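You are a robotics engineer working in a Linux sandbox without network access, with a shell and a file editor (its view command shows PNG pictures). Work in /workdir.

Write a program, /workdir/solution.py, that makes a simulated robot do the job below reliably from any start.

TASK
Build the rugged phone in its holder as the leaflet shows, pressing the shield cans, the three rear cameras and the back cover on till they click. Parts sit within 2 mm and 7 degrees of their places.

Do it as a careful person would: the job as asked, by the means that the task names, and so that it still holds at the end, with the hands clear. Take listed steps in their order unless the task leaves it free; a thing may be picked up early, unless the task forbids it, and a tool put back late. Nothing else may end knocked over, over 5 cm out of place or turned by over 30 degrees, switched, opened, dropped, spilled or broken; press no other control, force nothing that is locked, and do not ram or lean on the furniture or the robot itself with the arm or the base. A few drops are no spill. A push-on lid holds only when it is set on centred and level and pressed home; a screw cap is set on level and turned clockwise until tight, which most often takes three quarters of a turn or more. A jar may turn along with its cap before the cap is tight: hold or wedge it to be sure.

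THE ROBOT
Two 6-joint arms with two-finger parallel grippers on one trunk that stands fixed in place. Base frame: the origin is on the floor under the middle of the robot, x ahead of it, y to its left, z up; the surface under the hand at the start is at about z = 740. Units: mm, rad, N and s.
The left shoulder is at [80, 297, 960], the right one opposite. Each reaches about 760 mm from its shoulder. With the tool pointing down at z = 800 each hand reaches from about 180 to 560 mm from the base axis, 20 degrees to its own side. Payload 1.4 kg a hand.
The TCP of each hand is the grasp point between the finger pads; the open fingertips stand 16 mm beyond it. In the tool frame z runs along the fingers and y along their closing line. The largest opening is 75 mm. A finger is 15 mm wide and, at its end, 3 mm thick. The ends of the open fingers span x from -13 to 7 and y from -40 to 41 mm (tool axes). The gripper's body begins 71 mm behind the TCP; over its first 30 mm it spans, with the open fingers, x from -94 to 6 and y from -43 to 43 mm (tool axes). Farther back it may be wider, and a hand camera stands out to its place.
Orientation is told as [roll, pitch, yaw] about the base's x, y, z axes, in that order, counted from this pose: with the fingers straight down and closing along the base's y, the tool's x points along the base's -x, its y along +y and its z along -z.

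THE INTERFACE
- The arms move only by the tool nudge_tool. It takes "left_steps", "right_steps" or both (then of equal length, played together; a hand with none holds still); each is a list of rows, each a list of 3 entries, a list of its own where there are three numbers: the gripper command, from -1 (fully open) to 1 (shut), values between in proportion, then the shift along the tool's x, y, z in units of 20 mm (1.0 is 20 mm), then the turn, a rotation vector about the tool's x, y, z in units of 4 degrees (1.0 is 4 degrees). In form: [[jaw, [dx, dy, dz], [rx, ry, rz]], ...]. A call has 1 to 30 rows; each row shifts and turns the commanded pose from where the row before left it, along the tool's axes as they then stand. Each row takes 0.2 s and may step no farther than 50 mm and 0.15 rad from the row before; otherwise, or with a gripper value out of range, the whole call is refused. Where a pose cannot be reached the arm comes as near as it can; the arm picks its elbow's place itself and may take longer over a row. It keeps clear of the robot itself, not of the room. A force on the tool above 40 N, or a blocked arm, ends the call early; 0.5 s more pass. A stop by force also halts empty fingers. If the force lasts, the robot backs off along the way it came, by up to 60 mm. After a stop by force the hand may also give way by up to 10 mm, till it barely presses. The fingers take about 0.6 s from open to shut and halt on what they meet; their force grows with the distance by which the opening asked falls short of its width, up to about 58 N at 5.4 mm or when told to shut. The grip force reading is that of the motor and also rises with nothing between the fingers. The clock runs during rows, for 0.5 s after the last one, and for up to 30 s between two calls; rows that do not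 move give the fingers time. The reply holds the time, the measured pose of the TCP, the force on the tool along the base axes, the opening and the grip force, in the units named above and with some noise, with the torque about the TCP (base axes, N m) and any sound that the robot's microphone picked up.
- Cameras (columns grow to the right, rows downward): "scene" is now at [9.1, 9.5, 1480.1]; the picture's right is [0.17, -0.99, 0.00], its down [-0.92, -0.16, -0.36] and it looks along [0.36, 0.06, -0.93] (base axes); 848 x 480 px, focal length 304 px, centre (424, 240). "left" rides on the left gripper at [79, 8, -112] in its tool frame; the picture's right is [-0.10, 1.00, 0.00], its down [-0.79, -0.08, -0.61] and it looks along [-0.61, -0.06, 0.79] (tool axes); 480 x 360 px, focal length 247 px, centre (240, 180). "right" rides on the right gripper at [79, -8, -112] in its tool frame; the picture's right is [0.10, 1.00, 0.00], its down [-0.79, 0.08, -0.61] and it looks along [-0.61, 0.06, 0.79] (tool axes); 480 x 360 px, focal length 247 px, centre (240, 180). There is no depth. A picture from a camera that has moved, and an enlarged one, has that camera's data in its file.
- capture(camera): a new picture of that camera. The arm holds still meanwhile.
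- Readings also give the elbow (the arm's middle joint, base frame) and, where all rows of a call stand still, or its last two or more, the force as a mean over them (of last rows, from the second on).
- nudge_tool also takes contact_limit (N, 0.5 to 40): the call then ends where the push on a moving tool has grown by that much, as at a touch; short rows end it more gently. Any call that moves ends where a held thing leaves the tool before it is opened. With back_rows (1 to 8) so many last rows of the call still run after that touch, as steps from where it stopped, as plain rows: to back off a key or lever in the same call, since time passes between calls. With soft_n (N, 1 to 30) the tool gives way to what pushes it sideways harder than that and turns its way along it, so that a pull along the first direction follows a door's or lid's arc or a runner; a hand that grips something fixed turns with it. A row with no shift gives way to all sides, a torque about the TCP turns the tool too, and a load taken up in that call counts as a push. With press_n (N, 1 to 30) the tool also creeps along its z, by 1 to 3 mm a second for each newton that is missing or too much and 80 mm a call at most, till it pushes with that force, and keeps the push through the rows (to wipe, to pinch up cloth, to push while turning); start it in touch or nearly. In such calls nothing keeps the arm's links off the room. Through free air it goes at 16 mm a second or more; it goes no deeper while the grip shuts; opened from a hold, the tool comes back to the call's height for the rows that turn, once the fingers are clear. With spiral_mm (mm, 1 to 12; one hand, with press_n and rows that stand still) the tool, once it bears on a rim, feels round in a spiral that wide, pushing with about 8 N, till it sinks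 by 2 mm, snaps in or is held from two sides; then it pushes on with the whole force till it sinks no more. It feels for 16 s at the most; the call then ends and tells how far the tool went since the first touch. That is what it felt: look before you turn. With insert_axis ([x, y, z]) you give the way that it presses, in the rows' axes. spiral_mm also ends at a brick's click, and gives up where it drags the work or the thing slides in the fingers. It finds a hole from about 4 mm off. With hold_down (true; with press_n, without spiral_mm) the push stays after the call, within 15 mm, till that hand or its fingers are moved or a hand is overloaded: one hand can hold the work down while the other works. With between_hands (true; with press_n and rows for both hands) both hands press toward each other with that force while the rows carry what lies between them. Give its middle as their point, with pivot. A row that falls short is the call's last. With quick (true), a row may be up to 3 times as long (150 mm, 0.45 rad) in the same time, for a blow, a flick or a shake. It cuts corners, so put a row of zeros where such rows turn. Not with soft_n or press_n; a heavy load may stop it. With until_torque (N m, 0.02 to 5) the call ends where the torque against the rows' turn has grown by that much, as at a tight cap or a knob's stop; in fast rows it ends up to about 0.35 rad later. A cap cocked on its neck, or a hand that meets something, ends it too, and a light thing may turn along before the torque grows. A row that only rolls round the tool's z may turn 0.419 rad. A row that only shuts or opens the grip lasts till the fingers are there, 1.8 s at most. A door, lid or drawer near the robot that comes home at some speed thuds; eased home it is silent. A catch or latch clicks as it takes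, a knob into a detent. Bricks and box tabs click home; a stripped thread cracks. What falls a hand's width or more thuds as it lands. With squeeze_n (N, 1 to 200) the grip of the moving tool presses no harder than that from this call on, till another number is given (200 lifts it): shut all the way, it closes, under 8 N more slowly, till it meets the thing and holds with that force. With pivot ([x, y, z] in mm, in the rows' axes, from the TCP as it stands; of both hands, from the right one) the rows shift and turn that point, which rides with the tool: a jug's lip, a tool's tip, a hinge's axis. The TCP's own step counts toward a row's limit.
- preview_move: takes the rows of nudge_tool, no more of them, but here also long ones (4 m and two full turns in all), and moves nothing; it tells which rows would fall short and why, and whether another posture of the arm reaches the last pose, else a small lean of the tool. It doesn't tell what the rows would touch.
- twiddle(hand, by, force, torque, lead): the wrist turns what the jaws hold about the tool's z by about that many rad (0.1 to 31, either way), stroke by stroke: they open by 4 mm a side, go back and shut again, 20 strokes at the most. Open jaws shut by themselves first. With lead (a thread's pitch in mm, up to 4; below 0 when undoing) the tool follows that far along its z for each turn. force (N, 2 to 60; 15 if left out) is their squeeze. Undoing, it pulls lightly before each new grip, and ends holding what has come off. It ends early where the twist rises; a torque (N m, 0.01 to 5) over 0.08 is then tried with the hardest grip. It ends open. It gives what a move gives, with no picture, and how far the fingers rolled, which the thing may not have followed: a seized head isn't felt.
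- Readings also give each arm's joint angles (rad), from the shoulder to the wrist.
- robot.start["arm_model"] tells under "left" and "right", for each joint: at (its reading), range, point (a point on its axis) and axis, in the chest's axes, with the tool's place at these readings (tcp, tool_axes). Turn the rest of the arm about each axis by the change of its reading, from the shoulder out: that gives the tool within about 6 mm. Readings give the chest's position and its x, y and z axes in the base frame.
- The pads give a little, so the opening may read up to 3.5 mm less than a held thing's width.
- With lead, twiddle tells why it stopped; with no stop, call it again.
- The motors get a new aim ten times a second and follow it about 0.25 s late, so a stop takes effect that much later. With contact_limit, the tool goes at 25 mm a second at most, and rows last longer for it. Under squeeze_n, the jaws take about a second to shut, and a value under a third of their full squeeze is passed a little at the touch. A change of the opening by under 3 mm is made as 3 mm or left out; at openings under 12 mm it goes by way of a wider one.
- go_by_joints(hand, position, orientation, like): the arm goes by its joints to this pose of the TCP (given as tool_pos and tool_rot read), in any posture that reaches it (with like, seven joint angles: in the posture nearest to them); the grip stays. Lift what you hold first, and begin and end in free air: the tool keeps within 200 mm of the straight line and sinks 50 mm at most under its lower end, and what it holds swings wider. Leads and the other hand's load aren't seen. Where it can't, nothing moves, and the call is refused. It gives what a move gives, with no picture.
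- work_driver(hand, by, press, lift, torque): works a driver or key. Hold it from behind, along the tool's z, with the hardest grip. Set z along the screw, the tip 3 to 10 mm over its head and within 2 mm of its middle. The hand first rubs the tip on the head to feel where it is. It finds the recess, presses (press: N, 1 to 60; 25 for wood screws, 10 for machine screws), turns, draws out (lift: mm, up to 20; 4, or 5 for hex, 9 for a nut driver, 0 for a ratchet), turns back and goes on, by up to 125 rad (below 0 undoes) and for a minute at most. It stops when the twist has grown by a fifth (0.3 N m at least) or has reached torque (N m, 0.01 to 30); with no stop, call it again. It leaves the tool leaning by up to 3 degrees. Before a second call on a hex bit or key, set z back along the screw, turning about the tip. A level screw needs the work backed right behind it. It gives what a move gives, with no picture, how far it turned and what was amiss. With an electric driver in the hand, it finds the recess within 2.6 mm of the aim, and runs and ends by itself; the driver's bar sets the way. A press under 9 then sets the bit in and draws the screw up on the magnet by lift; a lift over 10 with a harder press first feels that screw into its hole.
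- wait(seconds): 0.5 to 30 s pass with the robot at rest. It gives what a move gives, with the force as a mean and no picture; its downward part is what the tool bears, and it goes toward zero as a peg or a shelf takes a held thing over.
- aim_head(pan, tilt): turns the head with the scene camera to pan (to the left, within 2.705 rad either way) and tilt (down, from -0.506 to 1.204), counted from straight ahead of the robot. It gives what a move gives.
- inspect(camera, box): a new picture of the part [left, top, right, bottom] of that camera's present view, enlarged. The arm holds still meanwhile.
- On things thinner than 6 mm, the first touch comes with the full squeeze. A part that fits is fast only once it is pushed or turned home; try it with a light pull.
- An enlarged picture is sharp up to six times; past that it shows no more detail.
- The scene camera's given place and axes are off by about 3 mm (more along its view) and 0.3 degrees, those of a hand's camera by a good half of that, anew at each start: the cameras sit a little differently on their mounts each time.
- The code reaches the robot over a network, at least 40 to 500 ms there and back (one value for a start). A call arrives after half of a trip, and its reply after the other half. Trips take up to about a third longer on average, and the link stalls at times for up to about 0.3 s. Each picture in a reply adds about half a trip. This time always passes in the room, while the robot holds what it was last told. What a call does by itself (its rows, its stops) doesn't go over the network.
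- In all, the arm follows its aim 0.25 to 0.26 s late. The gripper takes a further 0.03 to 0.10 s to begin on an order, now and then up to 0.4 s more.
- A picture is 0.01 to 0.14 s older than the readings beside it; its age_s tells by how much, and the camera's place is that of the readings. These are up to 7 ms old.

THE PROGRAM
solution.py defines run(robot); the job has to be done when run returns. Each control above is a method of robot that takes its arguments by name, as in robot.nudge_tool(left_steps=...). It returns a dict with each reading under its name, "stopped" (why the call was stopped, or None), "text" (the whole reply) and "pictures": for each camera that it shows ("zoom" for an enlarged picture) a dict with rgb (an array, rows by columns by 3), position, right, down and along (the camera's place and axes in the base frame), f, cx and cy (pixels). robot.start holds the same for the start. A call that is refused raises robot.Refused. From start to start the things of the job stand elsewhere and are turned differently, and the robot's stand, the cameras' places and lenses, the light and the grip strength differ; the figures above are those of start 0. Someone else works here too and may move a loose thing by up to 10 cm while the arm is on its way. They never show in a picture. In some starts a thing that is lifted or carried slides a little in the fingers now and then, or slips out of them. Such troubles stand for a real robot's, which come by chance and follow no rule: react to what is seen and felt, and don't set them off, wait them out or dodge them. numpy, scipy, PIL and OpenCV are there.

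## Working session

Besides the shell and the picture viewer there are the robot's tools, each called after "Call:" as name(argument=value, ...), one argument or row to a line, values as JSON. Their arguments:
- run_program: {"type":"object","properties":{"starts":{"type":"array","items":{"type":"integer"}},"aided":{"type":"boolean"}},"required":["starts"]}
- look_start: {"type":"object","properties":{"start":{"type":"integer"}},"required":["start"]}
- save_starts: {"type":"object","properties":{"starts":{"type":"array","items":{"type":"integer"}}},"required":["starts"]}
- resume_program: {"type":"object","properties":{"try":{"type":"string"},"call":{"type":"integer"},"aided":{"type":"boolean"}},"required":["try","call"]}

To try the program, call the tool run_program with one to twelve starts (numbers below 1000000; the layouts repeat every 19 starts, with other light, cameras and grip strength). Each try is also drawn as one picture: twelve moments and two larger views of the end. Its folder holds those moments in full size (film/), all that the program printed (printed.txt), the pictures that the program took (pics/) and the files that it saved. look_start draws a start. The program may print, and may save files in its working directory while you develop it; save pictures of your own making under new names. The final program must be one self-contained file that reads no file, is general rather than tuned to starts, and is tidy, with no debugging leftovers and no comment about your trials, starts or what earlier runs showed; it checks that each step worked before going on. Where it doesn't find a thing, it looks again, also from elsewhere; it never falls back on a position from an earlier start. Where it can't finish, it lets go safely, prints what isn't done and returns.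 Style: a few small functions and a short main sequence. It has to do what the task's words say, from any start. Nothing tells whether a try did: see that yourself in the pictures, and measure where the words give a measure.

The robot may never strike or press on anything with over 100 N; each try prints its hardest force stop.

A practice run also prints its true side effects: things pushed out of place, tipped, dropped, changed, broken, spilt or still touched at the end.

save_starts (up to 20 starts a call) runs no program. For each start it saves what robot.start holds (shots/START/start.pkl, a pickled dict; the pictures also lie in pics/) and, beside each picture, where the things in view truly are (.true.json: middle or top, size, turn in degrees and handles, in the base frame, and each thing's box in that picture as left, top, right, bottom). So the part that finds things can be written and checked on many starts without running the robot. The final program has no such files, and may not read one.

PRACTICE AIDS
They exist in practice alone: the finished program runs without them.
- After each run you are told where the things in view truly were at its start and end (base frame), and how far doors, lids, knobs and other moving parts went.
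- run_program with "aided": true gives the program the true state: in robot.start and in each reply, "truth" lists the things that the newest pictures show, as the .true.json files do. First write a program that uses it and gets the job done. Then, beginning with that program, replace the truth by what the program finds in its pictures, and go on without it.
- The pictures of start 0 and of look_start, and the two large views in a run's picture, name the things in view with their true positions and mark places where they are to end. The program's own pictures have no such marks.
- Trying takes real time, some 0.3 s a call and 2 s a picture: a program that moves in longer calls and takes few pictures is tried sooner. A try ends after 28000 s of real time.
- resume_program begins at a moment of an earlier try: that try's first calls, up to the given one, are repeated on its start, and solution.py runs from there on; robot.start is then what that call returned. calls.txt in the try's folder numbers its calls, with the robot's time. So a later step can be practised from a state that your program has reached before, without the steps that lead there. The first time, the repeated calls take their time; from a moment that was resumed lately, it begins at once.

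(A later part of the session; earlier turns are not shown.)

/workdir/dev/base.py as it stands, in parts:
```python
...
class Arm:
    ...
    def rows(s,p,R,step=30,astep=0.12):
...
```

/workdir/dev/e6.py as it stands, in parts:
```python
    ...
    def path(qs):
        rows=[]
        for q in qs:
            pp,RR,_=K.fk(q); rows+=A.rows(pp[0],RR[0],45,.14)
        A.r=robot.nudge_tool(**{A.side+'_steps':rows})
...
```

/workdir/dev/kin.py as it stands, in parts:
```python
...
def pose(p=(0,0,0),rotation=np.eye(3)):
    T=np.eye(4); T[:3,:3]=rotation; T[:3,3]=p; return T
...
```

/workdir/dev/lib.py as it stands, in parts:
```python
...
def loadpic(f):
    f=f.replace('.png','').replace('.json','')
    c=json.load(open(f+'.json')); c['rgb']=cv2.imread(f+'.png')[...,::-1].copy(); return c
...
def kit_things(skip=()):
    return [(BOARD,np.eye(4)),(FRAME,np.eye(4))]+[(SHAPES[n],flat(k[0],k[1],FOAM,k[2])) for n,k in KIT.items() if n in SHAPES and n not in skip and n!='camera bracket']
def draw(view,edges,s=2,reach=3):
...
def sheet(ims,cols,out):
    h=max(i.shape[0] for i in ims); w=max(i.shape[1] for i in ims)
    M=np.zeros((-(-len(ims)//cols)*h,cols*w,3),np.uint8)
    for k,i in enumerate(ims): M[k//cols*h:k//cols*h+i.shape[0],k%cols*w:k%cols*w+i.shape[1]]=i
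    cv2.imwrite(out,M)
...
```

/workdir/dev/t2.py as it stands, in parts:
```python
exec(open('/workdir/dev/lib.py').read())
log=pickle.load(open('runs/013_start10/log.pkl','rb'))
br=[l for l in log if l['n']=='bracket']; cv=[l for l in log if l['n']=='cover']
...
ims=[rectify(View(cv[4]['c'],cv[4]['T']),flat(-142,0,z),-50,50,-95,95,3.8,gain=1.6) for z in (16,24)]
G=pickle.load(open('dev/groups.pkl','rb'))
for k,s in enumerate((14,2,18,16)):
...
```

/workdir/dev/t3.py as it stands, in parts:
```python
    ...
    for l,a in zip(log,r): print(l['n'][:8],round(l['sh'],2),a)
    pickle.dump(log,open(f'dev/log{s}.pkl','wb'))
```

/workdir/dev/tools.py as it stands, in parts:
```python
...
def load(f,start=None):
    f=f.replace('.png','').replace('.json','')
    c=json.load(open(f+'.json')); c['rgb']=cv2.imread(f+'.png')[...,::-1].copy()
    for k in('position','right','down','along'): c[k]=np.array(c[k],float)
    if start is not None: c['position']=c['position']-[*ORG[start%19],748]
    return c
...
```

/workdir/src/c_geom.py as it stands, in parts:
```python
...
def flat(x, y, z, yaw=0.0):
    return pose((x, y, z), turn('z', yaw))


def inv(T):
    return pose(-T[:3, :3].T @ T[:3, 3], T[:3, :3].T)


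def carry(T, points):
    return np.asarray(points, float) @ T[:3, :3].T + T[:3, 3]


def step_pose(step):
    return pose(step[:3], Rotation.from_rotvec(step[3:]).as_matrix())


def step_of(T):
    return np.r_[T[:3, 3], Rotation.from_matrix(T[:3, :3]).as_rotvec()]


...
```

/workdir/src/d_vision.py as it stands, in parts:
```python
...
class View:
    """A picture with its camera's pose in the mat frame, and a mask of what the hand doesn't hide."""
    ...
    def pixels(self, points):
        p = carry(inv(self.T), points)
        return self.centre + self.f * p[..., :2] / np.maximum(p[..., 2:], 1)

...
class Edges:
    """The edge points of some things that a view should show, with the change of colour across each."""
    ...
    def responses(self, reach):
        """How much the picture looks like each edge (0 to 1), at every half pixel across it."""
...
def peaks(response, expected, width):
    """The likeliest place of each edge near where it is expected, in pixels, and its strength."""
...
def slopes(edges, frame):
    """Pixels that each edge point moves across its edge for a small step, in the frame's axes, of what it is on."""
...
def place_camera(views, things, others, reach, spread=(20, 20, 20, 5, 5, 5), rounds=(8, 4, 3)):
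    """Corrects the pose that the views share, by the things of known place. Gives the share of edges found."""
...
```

View /workdir/v/a.png

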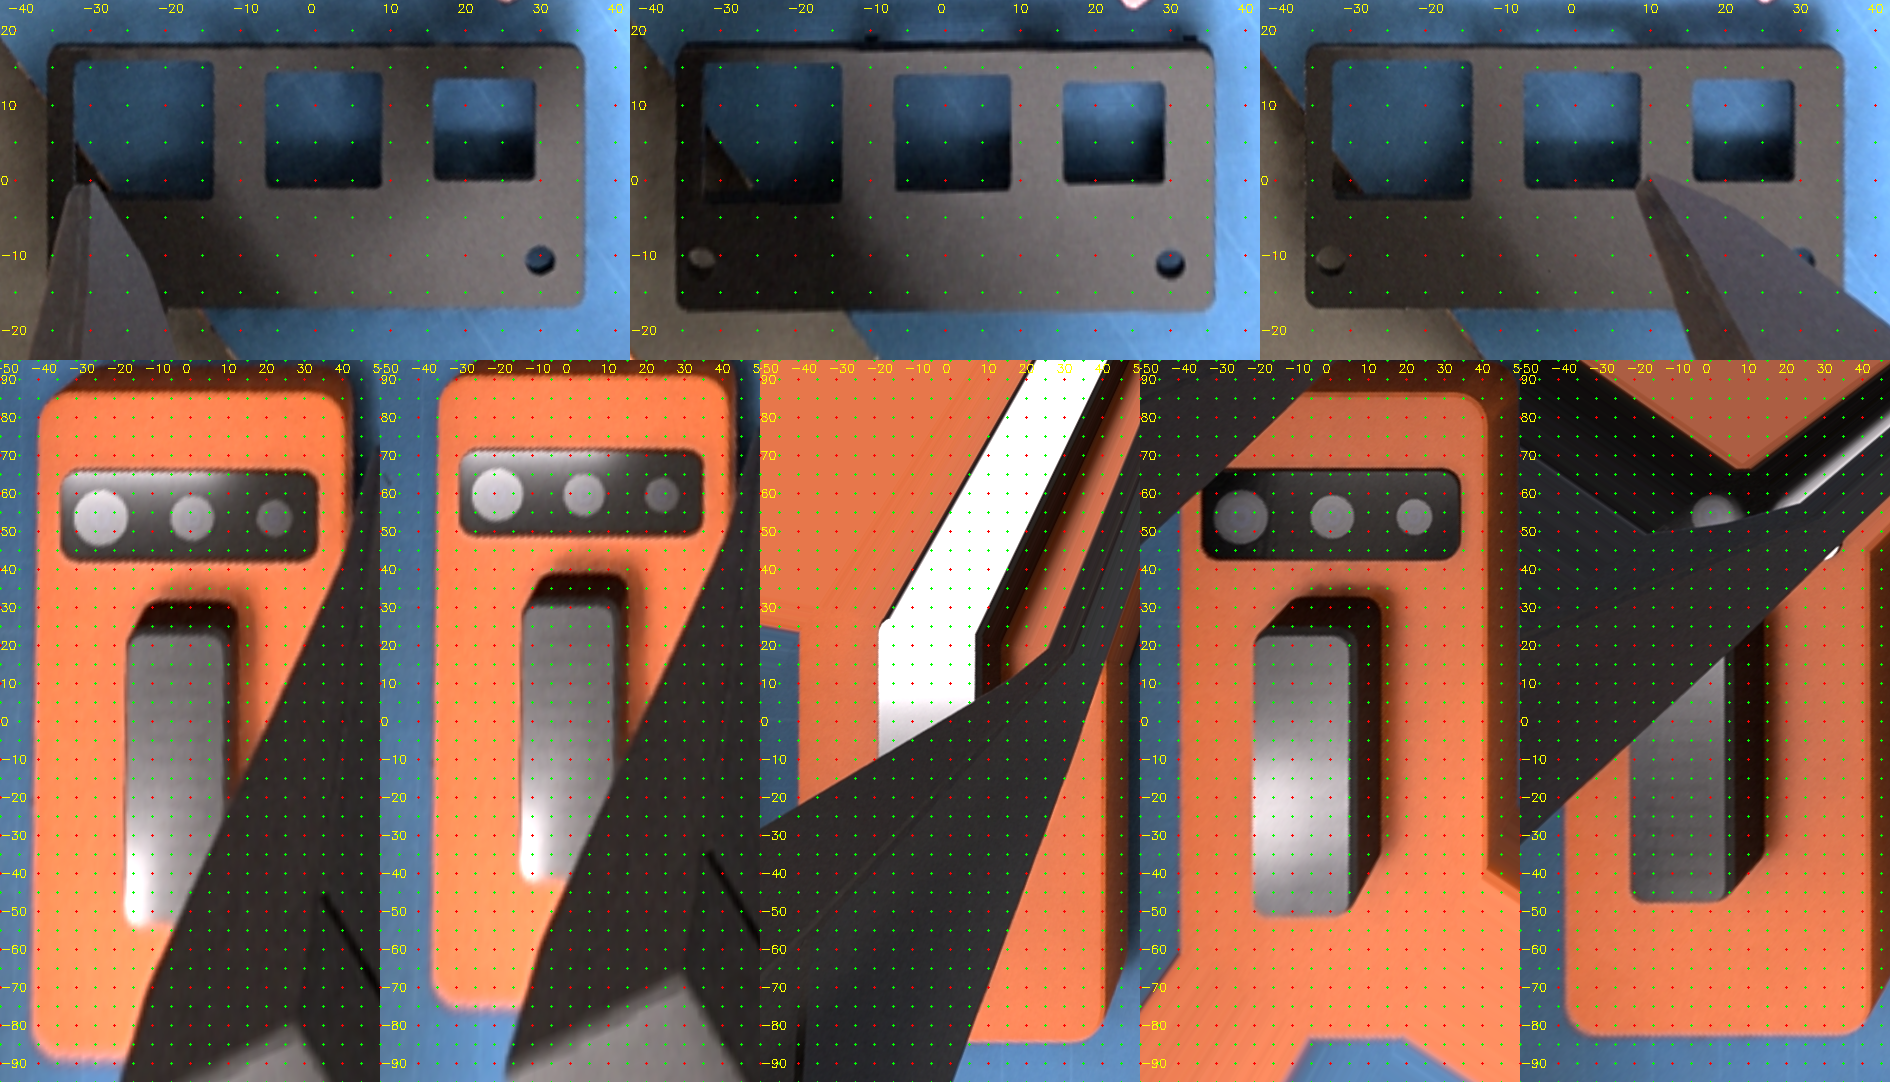

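```bash
cd /workdir; cat > dev/model_t.py <<'E'

# ---------------------------------------------------------------- shapes
# Lengths are in mm. The "mat frame" has the robot's axes and its origin on the mat under the phone's middle.

MAT, TABLE, PINK = (85, 145, 200), (165, 160, 150), (230, 175, 185)
WHITE, SILVER, STEEL, GREY = (232, 228, 212), (205, 203, 200), (130, 150, 170), (135, 135, 137)
DARK, BLACK, ORANGE, BROWN = (70, 70, 70), (50, 50, 50), (228, 128, 48), (150, 75, 30)
PCB, GREEN, RED, BLUE, GOLD = (42, 72, 145), (35, 115, 55), (235, 95, 85), (65, 100, 195), (200, 155, 60)
FLOOR, FOAM, PCB_TOP = <floor=16>, <foam=8>, <pcb=1.6>
CORNERS = [(a, b) for a in (-1, 1) for b in (-1, 1)]


def box(x, y, sx, sy, z0, z1, top, side=None, corner=0.0):
    """One upright solid: middle, half sizes, heights, corner radius, colour of its top and of its sides."""
    return [[x, y, sx / 2, sy / 2, z0, z1, corner, *top, *(side or np.multiply(top, 0.75))]]


def disc(x, y, d, z0, z1, top, side=None):
    return box(x, y, d, d, z0, z1, top, side, d / 2)


def label(x, y, sx, sy, z, colour, corner=0.0):
    return box(x, y, sx, sy, z, z + 0.05, colour, colour, corner)


def fence(x, y, sx, sy, z0, z1, thick, colour, side):
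    """Four walls round an opening of sx by sy."""
    return sum((box(x + s * (sx + thick) / 2, y, thick, sy + 2 * thick, z0, z1, colour, side)
                + box(x, y + s * (sy + thick) / 2, sx, thick, z0, z1, colour, side) for s in (-1, 1)), [])


def pocket(x, y, sx, sy, floor=ORANGE, wall=BROWN):
    return label(x, y, sx + <pc=1>, sy + <pc=1>, FLOOR, floor) \
        + fence(x, y, sx + <pc>, sy + <pc>, FLOOR, FLOOR + <ph1=1.8>, (<pc2=2.6> - <pc>) / 2, GREY, wall) \
        + fence(x, y, sx + <pc2>, sy + <pc2>, FLOOR, FLOOR + <ph2=2.8>, <pt=0.6>, GREY, (105, 105, 107))


def socket(x, y, sx, sy):
    return label(x, y, sx + <sc=1>, sy + <sc>, PCB_TOP, BLACK) \
        + fence(x, y, sx + <sc>, sy + <sc>, PCB_TOP, PCB_TOP + <sh1=1.4>, (<sc2=2.2> - <sc>) / 2, SILVER, BLACK) \
        + fence(x, y, sx + <sc2>, sy + <sc2>, PCB_TOP, PCB_TOP + <sh2=2.2>, <st=0.4>, SILVER, (60, 75, 110))


def lens(size, ring):
    return box(0, 0, size, size, 0, <lz=5>, BLACK, STEEL, 1) + disc(0, 0, size - <ld=2>, <lz>, <lh=8>, ring, BLACK) \
        + disc(0, 0, size - <ld2=5>, <lh>, <lh> + 0.05, BLACK)


def window(x0, x1, x, size):
    """The strip of the bracket's plate from x0 to x1, with a square window at x."""
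    cut = (x0, x - size / 2), (x + size / 2, x1)
    return sum((box((a + b) / 2, 0, b - a, <bry=35>, <brz=4.5>, <brh=6>, BLACK) for a, b in cut), []) \
        + sum((box(x, (a + b) / 2, size, b - a, <brz>, <brh>, BLACK) for a, b in ((-<bry> / 2, <wy=6.5> - size / 2), (<wy> + size / 2, <bry> / 2))), [])


PINS = [(<p1x=31.5>, <p1y=36>), (<p2x=-31.5>, <p2y=36>), (<p3x=32.3>, <p3y=-34>), (<p4x=-32.3>, <p4y=14>), (<p5x=17>, <p5y=-72>), (<p6x=-12>, <p6y=-72>)]
HOLDER = box(0, 0, <hx=108>, <hy=198>, 0, <hz=12>, WHITE, (170, 175, 170), 7) \
    + sum((box(<b1x=45> * a, <b1y=78> * b, <bw=6>, <b1l=30>, <hz>, <bz=16>, WHITE) + box(<b2x=26.5> * a, <b2y=90> * b, <b2l=31>, <bw>, <hz>, <bz>, WHITE)
           for a, b in CORNERS), [])
FRAME = box(0, 0, <fx=82>, <fy=172>, <hz>, FLOOR, GREY, BLACK, 10) \
    + sum((box(<r1x=38> * s, 0, <rw=1.4>, <r1l=150>, FLOOR, FLOOR + <rh=3>, GREY, DARK) + box(0, <r2y=83> * s, <r2l=60>, <rw>, FLOOR, FLOOR + <rh>, GREY, DARK)
           for s in (-1, 1)), []) \
    + pocket(<sex=26.5>, <topy=73.5>, 12, 12) + pocket(<eax=0.5>, <topy>, 20, 12) + pocket(<hex=-25.5>, <topy>, 15, 12) \
    + pocket(<six=26.5>, <boty=-56.5>, 18, 15) + pocket(<lox=-20.5>, <boty>, 28, 15) \
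    + pocket(<afx=32.3>, <afy=13.5>, 5, 20) + pocket(<anx=-32.3>, <any=-34>, 5, 20) + pocket(<bax=0>, <bay=-10>, <bapx=54>, <bapy=70>, DARK, BLACK) \
    + disc(<mox=5.5>, <moy=-56.5>, <mod=13.6>, FLOOR + <moz=2>, FLOOR + <moz> + 0.05, ORANGE) \
    + sum((disc(x, y, <pind=3>, FLOOR, <pinz=25>, GOLD, (150, 105, 30)) for x, y in PINS), [])
ANTENNA = box(0, 0, <anw=5>, <anl=20>, 0, <anh=6>, GREEN, corner=0.5) \
    + sum((label(0, y * <anp=5>, <anpx=3.4>, <anpy=3.2>, <anh>, (240, 210, 110)) for y in (-1.5, -0.5, 0.5, 1.5)), [])
SHAPES = {
    'main board': box(0, 0, <mbx=72>, <mby=35>, 0, PCB_TOP, PCB, corner=2) + socket(<s1x=23>, <s1y=6.5>, 12, 12) + socket(<s2x=1.5>, <s1y>, 14, 14)
    + socket(<s3x=-22.5>, <s1y>, 17, 17) + socket(<s4x=14.5>, <s4y=-10.5>, 17, 10) + socket(<s5x=-15.5>, <s4y>, 24, 10),
    'headphone socket': box(0, 0, <hsx=15>, <hsy=12>, 0, <hsz=6.5>, WHITE, corner=1) + label(0, 0, <hlx=5.5>, <hly=11.5>, <hsz>, BLACK),
    'earpiece': box(0, 0, <epx=20>, <epy=12>, 0, <epz=6.5>, BLACK, corner=1) + label(0, 0, <elx=16>, <ely=8>, <epz>, (150, 150, 145), 2),
    'selfie camera': box(0, 0, <scx=12>, <scx>, 0, <scz=5.5>, BLACK, corner=1) + disc(0, 0, 8, <scz>, 7, BLACK),
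    'long shield can': box(0, 0, <lcx=24>, <lcy=10>, 0, <canz=4>, SILVER, STEEL, 1),
    'short shield can': box(0, 0, <shx=17>, <shy=10>, 0, <canz>, (205, 170, 85), (115, 115, 70), 1),
    'large camera': lens(<c1=17>, BLACK),
    'medium camera': lens(<c2=14>, BLUE),
    'small camera': lens(<c3=12>, (200, 55, 45)),
    'camera bracket': window(-<brx=72> / 2, -10, <w1x=-22.8>, <w1=18.4>) + window(-10, 12, <w2x=1>, <w2=15.4>) + window(12, <brx> / 2, <w3x=22.5>, <w3=13.4>),
    'loudspeaker': box(0, 0, <lsx=28>, <lsy=15>, 0, <lsz=7>, BLACK, corner=1) + label(0, 0, <llx=23>, <lly=10.5>, <lsz>, (150, 150, 145), 2.5),
    'vibration motor': disc(0, 0, <vd=13>, 0, <vz=7>, (170, 170, 165), STEEL) + disc(0, 0, <vl=9>, <vz>, <vz> + 0.05, BLUE),
    'sim reader': box(0, 0, <srx=18>, <sry=15>, 0, <srz=6>, SILVER, STEEL, 1) + label(<slx0=0>, <sly0=0>, <slx=15>, <sly=6>, <srz>, (100, 85, 55)),
    'charge port board': box(0, 0, <cpx=46>, <cpy=14>, 0, PCB_TOP, PCB, corner=1) + box(<ux=0.5>, <uy=-3.5>, <usx=9>, <usy=7.5>, PCB_TOP, <uz=4.8>, (185, 180, 172), GREY, 1),
    'port guard': box(0, 0, <pgx=50>, <pgy=14>, <pgz0=4>, <pgz=6>, WHITE, corner=1.5) + sum((box(<pgl=22> * s, 0, <pglx=2>, <pgly=12>, 0, <pgz0>, WHITE) for s in (-1, 1)), []),
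    'far antenna strip': ANTENNA,
    'near antenna strip': ANTENNA,
    'battery': box(0, 0, <btx=54>, <bty=70>, 0, <btz=7.5>, (215, 212, 212), (160, 170, 185), 2) + label(0, <bly0=30.5>, <blx=53>, <bly=8>, <btz>, RED)
    + box(<tabx=0>, <taby=37>, <tabw=12>, <tabl=4>, <tabz0=2>, <tabz=6>, (205, 125, 50)),
    'charging coil': box(0, 0, <cox=72>, <coy=56>, 0, <coz=2>, DARK, corner=2.5) + disc(0, 0, <cod=42>, <coz>, <coh=5>, (190, 120, 70), (110, 60, 30))
    + disc(0, 0, <cod2=16.5>, <coh>, <coh> + 0.05, DARK),
    'back cover': box(0, 0, <cvx=82>, <cvy=172>, 0, <cvz=15>, (225, 115, 60), (160, 70, 30), 9) + box(0, <cby=54.5>, <cbx=68>, <cbw=24>, <cvz>, <cbz=16>, BLACK, corner=4)
    + box(0, <cly=-3>, <clx=25>, <cll=70>, <cvz>, <clz=24>, BLACK, corner=4),
}
# Where each part waits on its foam block: x, y, turn in degrees, and the block's size.
KIT = {
    'main board': (<k1x=3>, <k1y=160>, 0, <f1x=50>, <f1y=25>), 'headphone socket': (<k2x=43>, <k2y=322>, 0, 15 - <fs=3>, 12 - <fs>), 'earpiece': (<k2x>, <k3y=225>, 90, 12 - <fs>, 20 - <fs>),
    'selfie camera': (<k2x>, <k4y=275>, 0, 12 - <fs>, 12 - <fs>), 'long shield can': (<k5x=-27>, <k3y>, 0, 24 - <fs>, 10 - <fs>), 'short shield can': (<k5x>, <k4y>, 90, 10 - <fs>, 17 - <fs>),
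    'large camera': (<k7x=-97>, <k3y>, 0, 17 - <fs>, 17 - <fs>), 'medium camera': (<k7x>, <k4y>, 0, 14 - <fs>, 14 - <fs>), 'small camera': (<k7x>, <k2y>, 0, 12 - <fs>, 12 - <fs>),
    'camera bracket': (<k8x=-132>, <k8y=160>, 0, <f8x=70>, <f8y=30>), 'loudspeaker': (<k9x=43>, <k9y=-255>, 0, 28 - <fs>, 15 - <fs>), 'vibration motor': (<k9x>, <k10y=-315>, 0, 13 - <fs>, 13 - <fs>),
    'sim reader': (<k11x=-22>, <k9y>, 90, 15 - <fs>, 18 - <fs>), 'charge port board': (<k12x=-127>, <k12y=-255>, 0, <f12x=34>, <f12y=11>), 'port guard': (<k13x=-127>, <k13y=-315>, 0, <f13x=47>, <f13y=12>),
    'far antenna strip': (<k14x=-12>, <k10y>, 0, <f14x=4>, 20 - <fs>), 'near antenna strip': (<k15x=-57>, <k10y>, 0, <f14x>, 20 - <fs>),
    'battery': (<k16x=13>, <k16y=-170>, 0, <f16x=40>, <f16y=52>), 'charging coil': (<k17x=-122>, <k17y=-170>, 0, <f17x=52>, <f17y=42>),
}
BOARD = box(<matx=-62>, <maty=0>, <matw=330>, <matl=700>, -8, 0, MAT, (150, 130, 90), 5) + HOLDER \
    + sum((box(x, y, sx, sy, 0, FOAM, PINK, (185, 140, 160)) for x, y, _, sx, sy in KIT.values()), [])
GRID_X, GRID_Y = <gx=-197> + <gpx=20> * np.arange(15), <gy=0> + <gpy=20> * np.arange(-16.5, 17)
E
cat > dev/ba.py <<'E'
exec(open('/workdir/dev/lib.py').read())
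import re
tmpl=open('dev/model_t.py').read()
P0={k:float(v) for k,v in re.findall(r'<(\w+)=([-\d.]+)>',tmpl)}
P=dict(P0)
if os.path.exists('dev/P.json'): P.update({k:v for k,v in json.load(open('dev/P.json')).items() if k in P})
code=compile(re.sub(r'<(\w+)(=[-\d.]+)?>',r"P['\1']",tmpl),'m','exec')
names=list(P)
def build(P):
    g=dict(np=np,P=P); exec(code,g)
    th=[(np.array(g['BOARD']),np.eye(4)),(np.array(g['FRAME']),np.eye(4))]+[(np.array(g['SHAPES'][n]),flat(k[0],k[1],g['FOAM'],k[2])) for n,k in g['KIT'].items() if n!='camera bracket']
    return th+[(np.array(g['SHAPES'][n]),np.eye(4)) for n in ('camera bracket','back cover')],g
def truth(s):
    t={}
    for f in glob.glob(f'shots/{s}/pics/*.true.json'):
        j=json.load(open(f)); j=j if isinstance(j,list) else j.get('things',j)
        for x in j: t[x['name']]=x
    return t
if not os.path.exists('dev/ba.pkl'):
    G=[]
    for g in pickle.load(open('dev/groups.pkl','rb')):
        s=int(g[0][0].split('start')[1].split('/')[0]); G.append(dict(s=s,pics=[loadpic(n) for n,_ in g],T=g[0][1]))
    for s in (10,3):
        for l in pickle.load(open(f'dev/log{s}.pkl','rb')): G.append(dict(s=s,pics=[l['c'],l['z']],T=l['T']))
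    for l in pickle.load(open('runs/013_start10/log.pkl','rb'))[1:]: G.append(dict(s=10,pics=[l['c']]+l['zs'],T=l['T']))
    loose={10:[flat(-201,140.3,0,-36),flat(-142,0,0,0)]}
    pickle.dump((G,loose),open('dev/ba.pkl','wb'))
G,loose=pickle.load(open('dev/ba.pkl','rb'))
def views(g):
    out=[]
    for c in g['pics']:
        v=View(c,g['T']); v.centre=v.centre+[P.get('du',0),P.get('dv',0)]
        if c['rgb'].shape[1]==480:
            row=180+(np.arange(360)-c['cy'])*246.6/c['f']; v.free[row>160]=0
        out.append(v)
    return out
if __name__=='__main__':
  for it in range(int(sys.argv[1])):
    th,g0=build(P); globals().update(GRID_X=g0['GRID_X'],GRID_Y=g0['GRID_Y'])
    D=[np.zeros((len(t[0]),9,len(names))) for t in th]; DX=np.zeros((15,len(names))); DY=np.zeros((34,len(names)))
    for i,n in enumerate(names):
        t2,g2=build({**P,n:P[n]+.01})
        for k,(a,b) in enumerate(zip(th,t2)):
            D[k][:,:6,i]=(b[0]-a[0])[:,:6]*100; D[k][:,6:,i]=(b[1]-a[1])[:3,3]*100
        DX[:,i]=(g2['GRID_X']-GRID_X)*100; DY[:,i]=(g2['GRID_Y']-GRID_Y)*100
    N=len(names)+12+2; H=np.zeros((N,N)); b=np.zeros(N); shs=[]; pix=[]
    for g in G:
        vs=views(g); T=th[:-2]+([(t[0],p) for t,p in zip(th[-2:],loose[g['s']])] if g['s'] in loose else [])
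        g['sh']=place_camera(vs,T,[],0,spread=(3,3,3,1,1,1),rounds=(5,4)); g['T']=vs[0].T; shs.append(g['sh'])
        Js=[];rs=[];ws=[]
        for v in vs:
            e=Edges(v,T,grid=True)
            if len(e.points)<3: continue
            reach=int(sys.argv[2]); f,st=peaks(e.responses(reach),np.zeros(len(e.points)),reach/1.5)
            Jc=slopes(e,v.T@pose((0,0,150))); gw=slopes(e,np.eye(4))[:,:3]; J=np.zeros((len(f),N))
            for k,(sol,Tk) in enumerate(T):
                m=np.flatnonzero(e.rows[:,7]==k)
                if not len(m): continue
                idx=e.rows[m,6].astype(int); p=carry(inv(Tk),e.points[m]); gl=gw[m]@Tk[:3,:3]; S=sol[idx]
                u=(p[:,:2]-S[:,:2])/S[:,2:4]; w=(p[:,2]-S[:,4])/(S[:,5]-S[:,4])
                c=np.c_[gl[:,:2],gl[:,:2]*u,gl[:,2]*(1-w),gl[:,2]*w,gw[m]]
                J[m,:len(names)]=np.einsum('na,nap->np',c,D[k][idx])
                if k>=len(th)-2: o=len(names)+6*(k-len(th)+2); J[m,o:o+6]=slopes(e,Tk)[m]
            for code_,ax,Gv,DD in ((-1,0,GRID_X,DX),(-2,1,GRID_Y,DY)):
                m=np.flatnonzero(e.rows[:,6]==code_); J[m,:len(names)]=gw[m,ax,None]*DD[np.abs(e.points[m,ax,None]-Gv).argmin(1)]
            J[:,-2:]=e.normal
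            Js.append(np.c_[J,Jc]); rs.append(f); ws.append(st**2/(1+(f/(reach/2.5))**2)**2*(1 if v.f>300 else .3)); pix.append(np.abs(f[st>.35]))
        J=np.vstack(Js); r=np.concatenate(rs); w=np.concatenate(ws)
        A=J.T@(J*w[:,None]); c=J.T@(w*r); Ci=np.linalg.inv(A[N:,N:]+np.eye(6)*1e-3)
        H+=A[:N,:N]-A[:N,N:]@Ci@A[N:,:N]; b+=c[:N]-A[:N,N:]@Ci@c[N:]
    pr=np.r_[np.ones(len(names))*3,np.tile([1,1,1,3e3,3e3,3e3],2),1,1]
    for n in ('fx','fy','hx','hy','cvx','cvy'): pr[names.index(n)]=300
    dev=np.r_[[P0[n]-P[n] for n in names],np.zeros(14)]
    x=np.linalg.solve(H+np.diag(pr),b+pr*dev*.3); sd=np.sqrt(np.diag(np.linalg.inv(H+np.diag(pr))))
    for i,n in enumerate(names): P[n]+=float(x[i])
    loose[10]=[p@step_pose(x[len(names)+6*k:len(names)+6*k+6]) for k,p in enumerate(loose[10])]
    print(it,np.mean(shs),np.median(np.concatenate(pix)),np.abs(x[:len(names)]).max(),'dudv',x[-2:],flush=True)
  print(' '.join(f"{n}={P[n]:.2f}"+('?' if s>.15 else '') for n,s in zip(names,sd))); print([step_of(p)*[1,1,1,57.3,57.3,57.3] for p in loose[10]])
  json.dump(P,open('dev/P.json','w')); pickle.dump((G,loose),open('dev/ba.pkl','wb'))
E
time python3 dev/ba.py 3 6
```

```text
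0 0.677141402732097 0.7301887133385075 3.0479219276303917 dudv [-0.03 -0.04]
1 0.735238670249945 0.4439890057495236 0.8242697932458312 dudv [-0.07  0.03]
2 0.7621754218618575 0.348618722375159 0.6312843869264544 dudv [-0.08  0.05]
floor=15.40 foam=7.84 pcb=1.51 pc=0.50 ph1=1.54 pc2=2.71 ph2=2.53 pt=0.47 sc=1.00 sh1=1.15 sc2=2.32 sh2=2.43 st=0.47 lz=6.60 ld=1.24 lh=8.55 ld2=3.47 bry=35.33 brz=4.86? brh=5.56? wy=6.59 p1x=30.28 p1y=36.37 p2x=-32.34 p2y=36.37 p3x=32.52 p3y=-34.00 p4x=-32.47 p4y=14.01 p5x=17.05 p5y=-71.93 p6x=-11.96 p6y=-71.96 hx=107.99 hy=198.00 hz=11.57 b1x=45.24 b1y=78.36 bw=6.14 b1l=30.00 bz=14.80 b2x=26.73 b2y=90.24 b2l=30.79 fx=81.77 fy=171.85 r1x=38.08 rw=1.51 r1l=151.36 rh=2.46 r2y=83.03 r2l=61.29 sex=26.04 topy=73.95 eax=0.03 hex=-25.98 six=26.27 boty=-56.47 lox=-20.98 afx=32.55 afy=13.94 anx=-32.59 any=-33.97 bax=0.02 bay=-10.03 bapx=54.04 bapy=70.03 mox=4.94 moy=-56.39 mod=13.46 moz=1.53 pind=2.84 pinz=25.27 anw=4.96 anl=20.01 anh=6.18 anp=4.72 anpx=3.13 anpy=3.10 mbx=71.85 mby=34.94 s1x=22.57 s1y=6.53 s2x=1.10 s3x=-22.89 s4x=14.08 s4y=-10.48 s5x=-15.91 hsx=14.95 hsy=11.86 hsz=6.33 hlx=5.38 hly=11.31 epx=19.75 epy=11.70 epz=6.41 elx=16.09 ely=8.56 scx=11.72 scz=5.37 lcx=23.54 lcy=9.93 canz=3.75 shx=16.90 shy=9.72 c1=15.92 c2=12.83 c3=10.84 brx=72.53 w1x=-23.33 w1=18.04 w2x=0.95 w2=14.94 w3x=22.45 w3=13.01 lsx=27.76 lsy=14.72 lsz=6.81 llx=22.52 lly=10.57 vd=12.92 vz=6.18 vl=9.18 srx=17.42 sry=14.68 srz=5.80 slx0=0.06 sly0=-0.13 slx=14.76 sly=6.05 cpx=45.93 cpy=13.96 ux=0.18 uy=-3.32 usx=8.56 usy=7.54 uz=4.36 pgx=50.02 pgy=14.09 pgz0=3.88 pgz=5.48 pgl=21.78 pglx=1.78? pgly=11.61? btx=53.84 bty=70.10 btz=7.02 bly0=30.46 blx=52.31 bly=7.67 tabx=0.11 taby=36.51? tabw=11.98 tabl=3.83? tabz0=0.78? tabz=4.34 cox=71.93 coy=56.05 coz=1.41 cod=41.47 coh=4.41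 cod2=16.60 cvx=81.92 cvy=172.00 cvz=14.70? cby=53.95 cbx=68.48? cbw=23.91? cbz=15.79? cly=-3.22? clx=25.49? cll=69.89? clz=23.78? k1x=2.93 k1y=159.94 f1x=49.74 f1y=21.72 k2x=42.95 k2y=321.86 fs=3.12 k3y=224.96 k4y=274.88 k5x=-26.96 k7x=-97.01 k8x=-132.02 k8y=159.88 f8x=69.79 f8y=30.07 k9x=43.02 k9y=-254.96 k10y=-314.92 k11x=-21.97 k12x=-126.94 k12y=-254.97 f12x=35.83 f12y=9.85 k13x=-127.02 k13y=-315.07 f13x=45.92 f13y=10.67 k14x=-11.87 f14x=5.00 k15x=-56.85 k16x=12.92 k16y=-169.88 f16x=39.82 f16y=54.07 k17x=-121.91 k17y=-169.94 f17x=53.52? f17y=39.86 matx=-62.22 maty=-0.12 matw=328.50 matl=698.56 gx=-196.93 gpx=19.98 gy=-0.09 gpy=19.99
[array([-201.  ,  139.77,   -0.27,   -0.77,    0.36,  -36.09]), array([-142.11,   -0.53,   -0.77,   -0.01,   -0.3 ,    0.17])]
real	1m38.572s
user	3m7.213s
sys	0m1.473s
```

```bash
cd /workdir; export OMP_NUM_THREADS=1; python3 dev/ba.py 2 4 | tail -2; cat > dev/t8.py <<'E'
import sys; sys.path.insert(0,'dev')
from ba import *
import ba
th,g0=build(P); ba.GRID_X=g0['GRID_X']; ba.GRID_Y=g0['GRID_Y']
ims=[]
for a in sys.argv[1:]:
    i,j=map(int,a.split(':')); g=G[i]; v=views(g)[j]
    T=th[:-2]+([(t[0],p) for t,p in zip(th[-2:],loose[g['s']])] if g['s'] in loose else [])
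    v.free[:]=1; v.rgb=255*(v.rgb/255)**.75
    ims.append(draw(v,[Edges(v,T,grid=True,gap=8)],1.33))
sheet(ims,3,'v/a.png'); print(len(G))
E
python3 dev/t8.py -23:2 -17:4 -15:1 -21:1 -16:3 -20:1
```

```text
floor=15.41 foam=7.83 pcb=1.52 pc=0.52 ph1=1.51 pc2=2.76 ph2=2.52 pt=0.43 sc=1.02 sh1=1.17 sc2=2.22 sh2=2.49 st=0.54 lz=6.62 ld=0.97 lh=8.51 ld2=3.14 bry=35.30 brz=4.94? brh=5.51? wy=6.60 p1x=30.03 p1y=36.51 p2x=-32.51 p2y=36.50 p3x=32.53 p3y=-33.99 p4x=-32.50 p4y=14.02 p5x=17.03 p5y=-71.97 p6x=-12.00 p6y=-72.01 hx=108.06 hy=198.10 hz=11.56 b1x=45.27 b1y=78.40 bw=6.15 b1l=30.02 bz=14.81 b2x=26.77 b2y=90.30 b2l=30.88 fx=81.81 fy=171.92 r1x=38.12 rw=1.53 r1l=151.54 rh=2.44 r2y=83.10 r2l=61.45 sex=25.98 topy=74.04 eax=-0.02 hex=-26.06 six=26.24 boty=-56.48 lox=-21.04 afx=32.60 afy=14.01 anx=-32.62 any=-33.96 bax=0.01 bay=-10.00 bapx=54.09 bapy=70.07 mox=4.93 moy=-56.46 mod=13.48 moz=1.46 pind=2.91 pinz=25.41 anw=4.93 anl=19.97 anh=6.21 anp=4.72 anpx=3.13 anpy=3.10 mbx=71.90 mby=35.00 s1x=22.53 s1y=6.54 s2x=1.05 s3x=-22.95 s4x=14.04 s4y=-10.47 s5x=-15.95 hsx=14.94 hsy=11.90 hsz=6.34 hlx=5.38 hly=11.32 epx=19.71 epy=11.68 epz=6.43 elx=16.13 ely=8.57 scx=11.67 scz=5.44 lcx=23.56 lcy=9.95 canz=3.76 shx=16.95 shy=9.71 c1=15.69 c2=12.58 c3=10.57 brx=72.55 w1x=-23.32 w1=18.00 w2x=0.96 w2=14.92 w3x=22.44 w3=13.01 lsx=27.76 lsy=14.69 lsz=6.84 llx=22.54 lly=10.57 vd=12.93 vz=6.17 vl=9.14 srx=17.32 sry=14.63 srz=5.87 slx0=0.06 sly0=-0.09 slx=14.79 sly=6.06 cpx=45.96 cpy=13.94 ux=0.19 uy=-3.29 usx=8.56 usy=7.59 uz=4.37 pgx=50.05 pgy=14.10 pgz0=3.93 pgz=5.47 pgl=21.73 pglx=1.51? pgly=11.64? btx=53.87 bty=70.17 btz=7.03 bly0=30.44 blx=52.30 bly=7.66 tabx=0.11 taby=36.52? tabw=11.98 tabl=3.79? tabz0=0.80? tabz=4.33 cox=71.99 coy=56.08 coz=1.40 cod=41.54 coh=4.40 cod2=16.64 cvx=81.91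 cvy=172.00 cvz=14.84? cby=53.92 cbx=68.48? cbw=23.93? cbz=15.93? cly=-3.23? clx=25.54? cll=69.88? clz=23.83? k1x=2.91 k1y=160.00 f1x=49.75 f1y=21.79 k2x=42.99 k2y=322.02 fs=3.06 k3y=225.06 k4y=275.02 k5x=-26.97 k7x=-97.04 k8x=-132.09 k8y=159.94 f8x=69.84 f8y=30.06 k9x=43.04 k9y=-255.08 k10y=-315.07 k11x=-22.00 k12x=-127.02 k12y=-255.10 f12x=35.88 f12y=9.87 k13x=-127.08 k13y=-315.20 f13x=45.88 f13y=10.76 k14x=-11.89 f14x=4.92 k15x=-56.89 k16x=12.92 k16y=-169.97 f16x=39.85 f16y=54.10 k17x=-121.98 k17y=-170.02 f17x=53.79? f17y=39.94 matx=-62.22 maty=-0.12 matw=328.62 matl=698.82 gx=-197.04 gpx=19.99 gy=-0.10 gpy=20.00
[array([-201.09,  139.83,   -0.24,   -0.89,    0.39,  -36.09]), array([-142.19,   -0.52,   -0.93,   -0.03,   -0.26,    0.16])]
106
```

View /workdir/v/a.png

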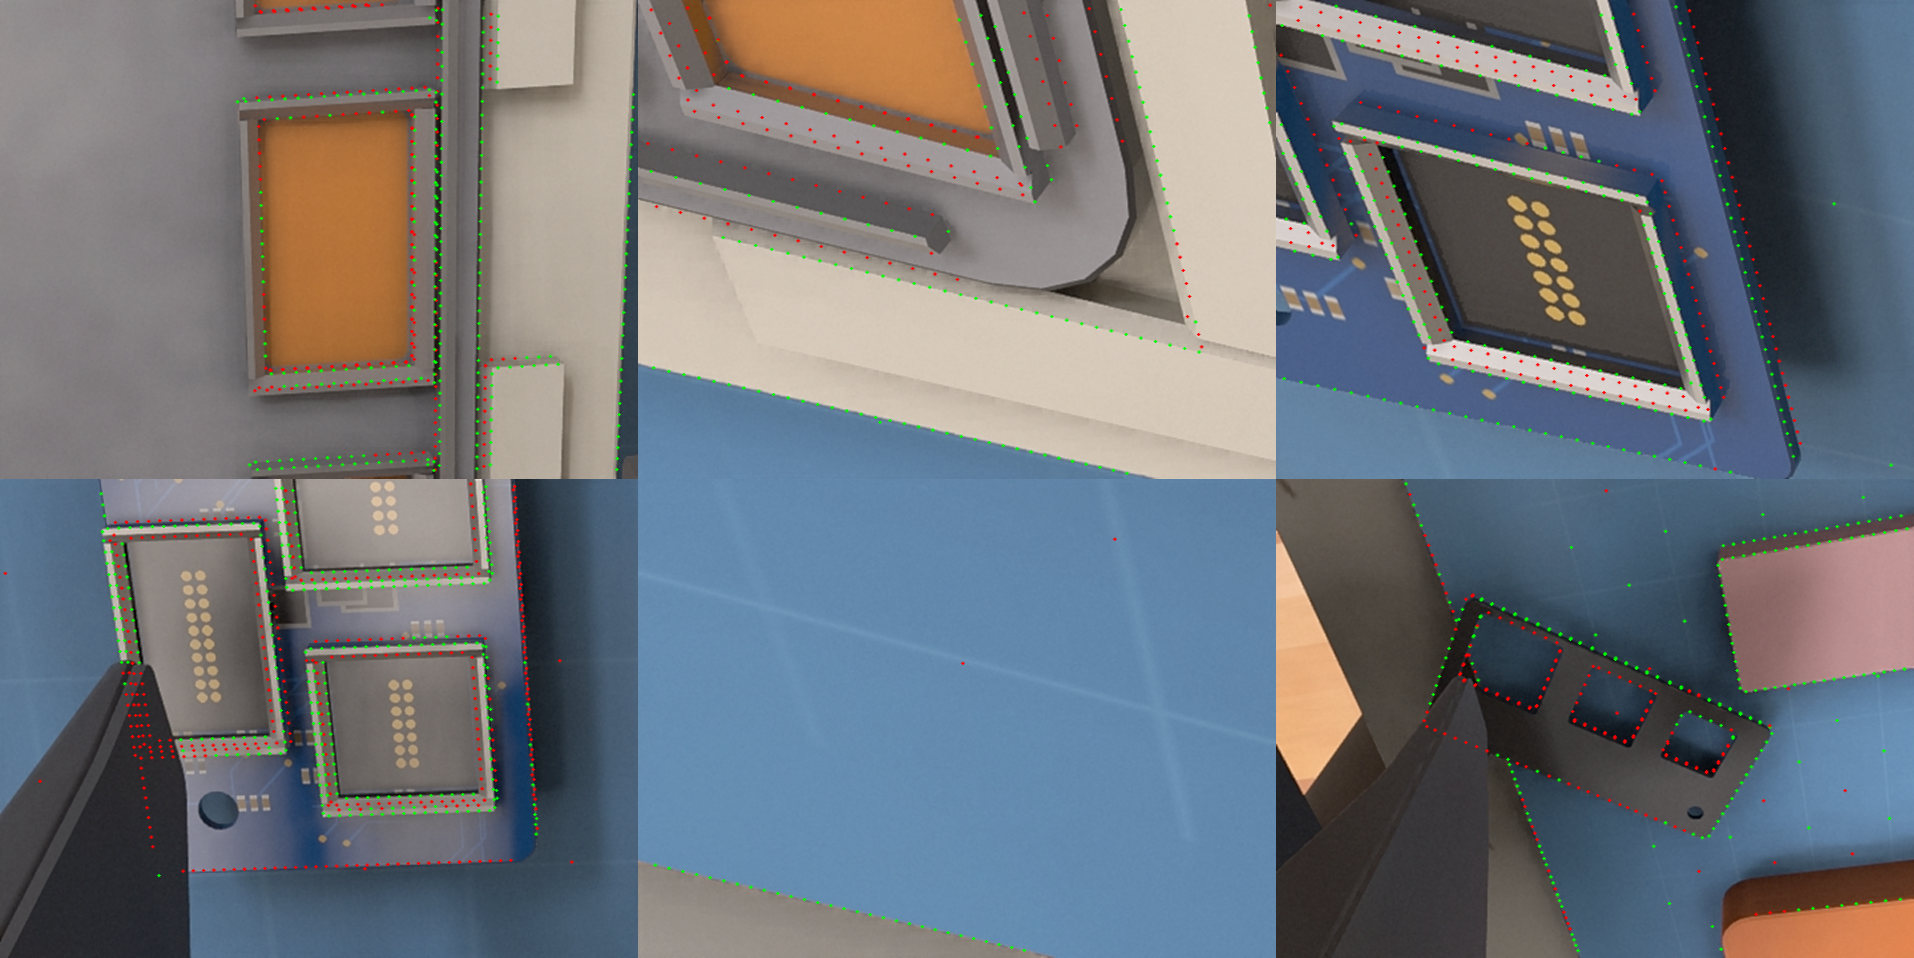

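```bash
cd /workdir; cat > dev/t8.py <<'E'
import sys; sys.path.insert(0,'dev')
from ba import *
import ba
th,g0=build(P); ba.GRID_X=g0['GRID_X']; ba.GRID_Y=g0['GRID_Y']
ims=[]
L=[(l['n']) for s in (10,3) for l in pickle.load(open(f'dev/log{s}.pkl','rb'))]
off=len(G)-23-len(L)
for n in sys.argv[1:]:
  for i in [k+off for k,m in enumerate(L) if m==n][:2]:
    g=G[i]; v=views(g)[1]
    v.free[:]=1; v.rgb=255*(v.rgb/255)**.6
    im=draw(v,[Edges(v,th[:-2],grid=True,gap=8)],2); k=g0['KIT'][n]
    u=(v.pixels([k[0],k[1],10.])*2).astype(int); u=np.clip(u,190,[770,530])
    ims.append(im[u[1]-190:u[1]+190,u[0]-190:u[0]+190])
sheet(ims,5,'v/a.png')
E
python3 dev/t8.py 'large camera' 'medium camera' 'small camera' 'sim reader' 'vibration motor' 'near antenna strip' 'port guard' 'short shield can'
```

```text
(no output)
```

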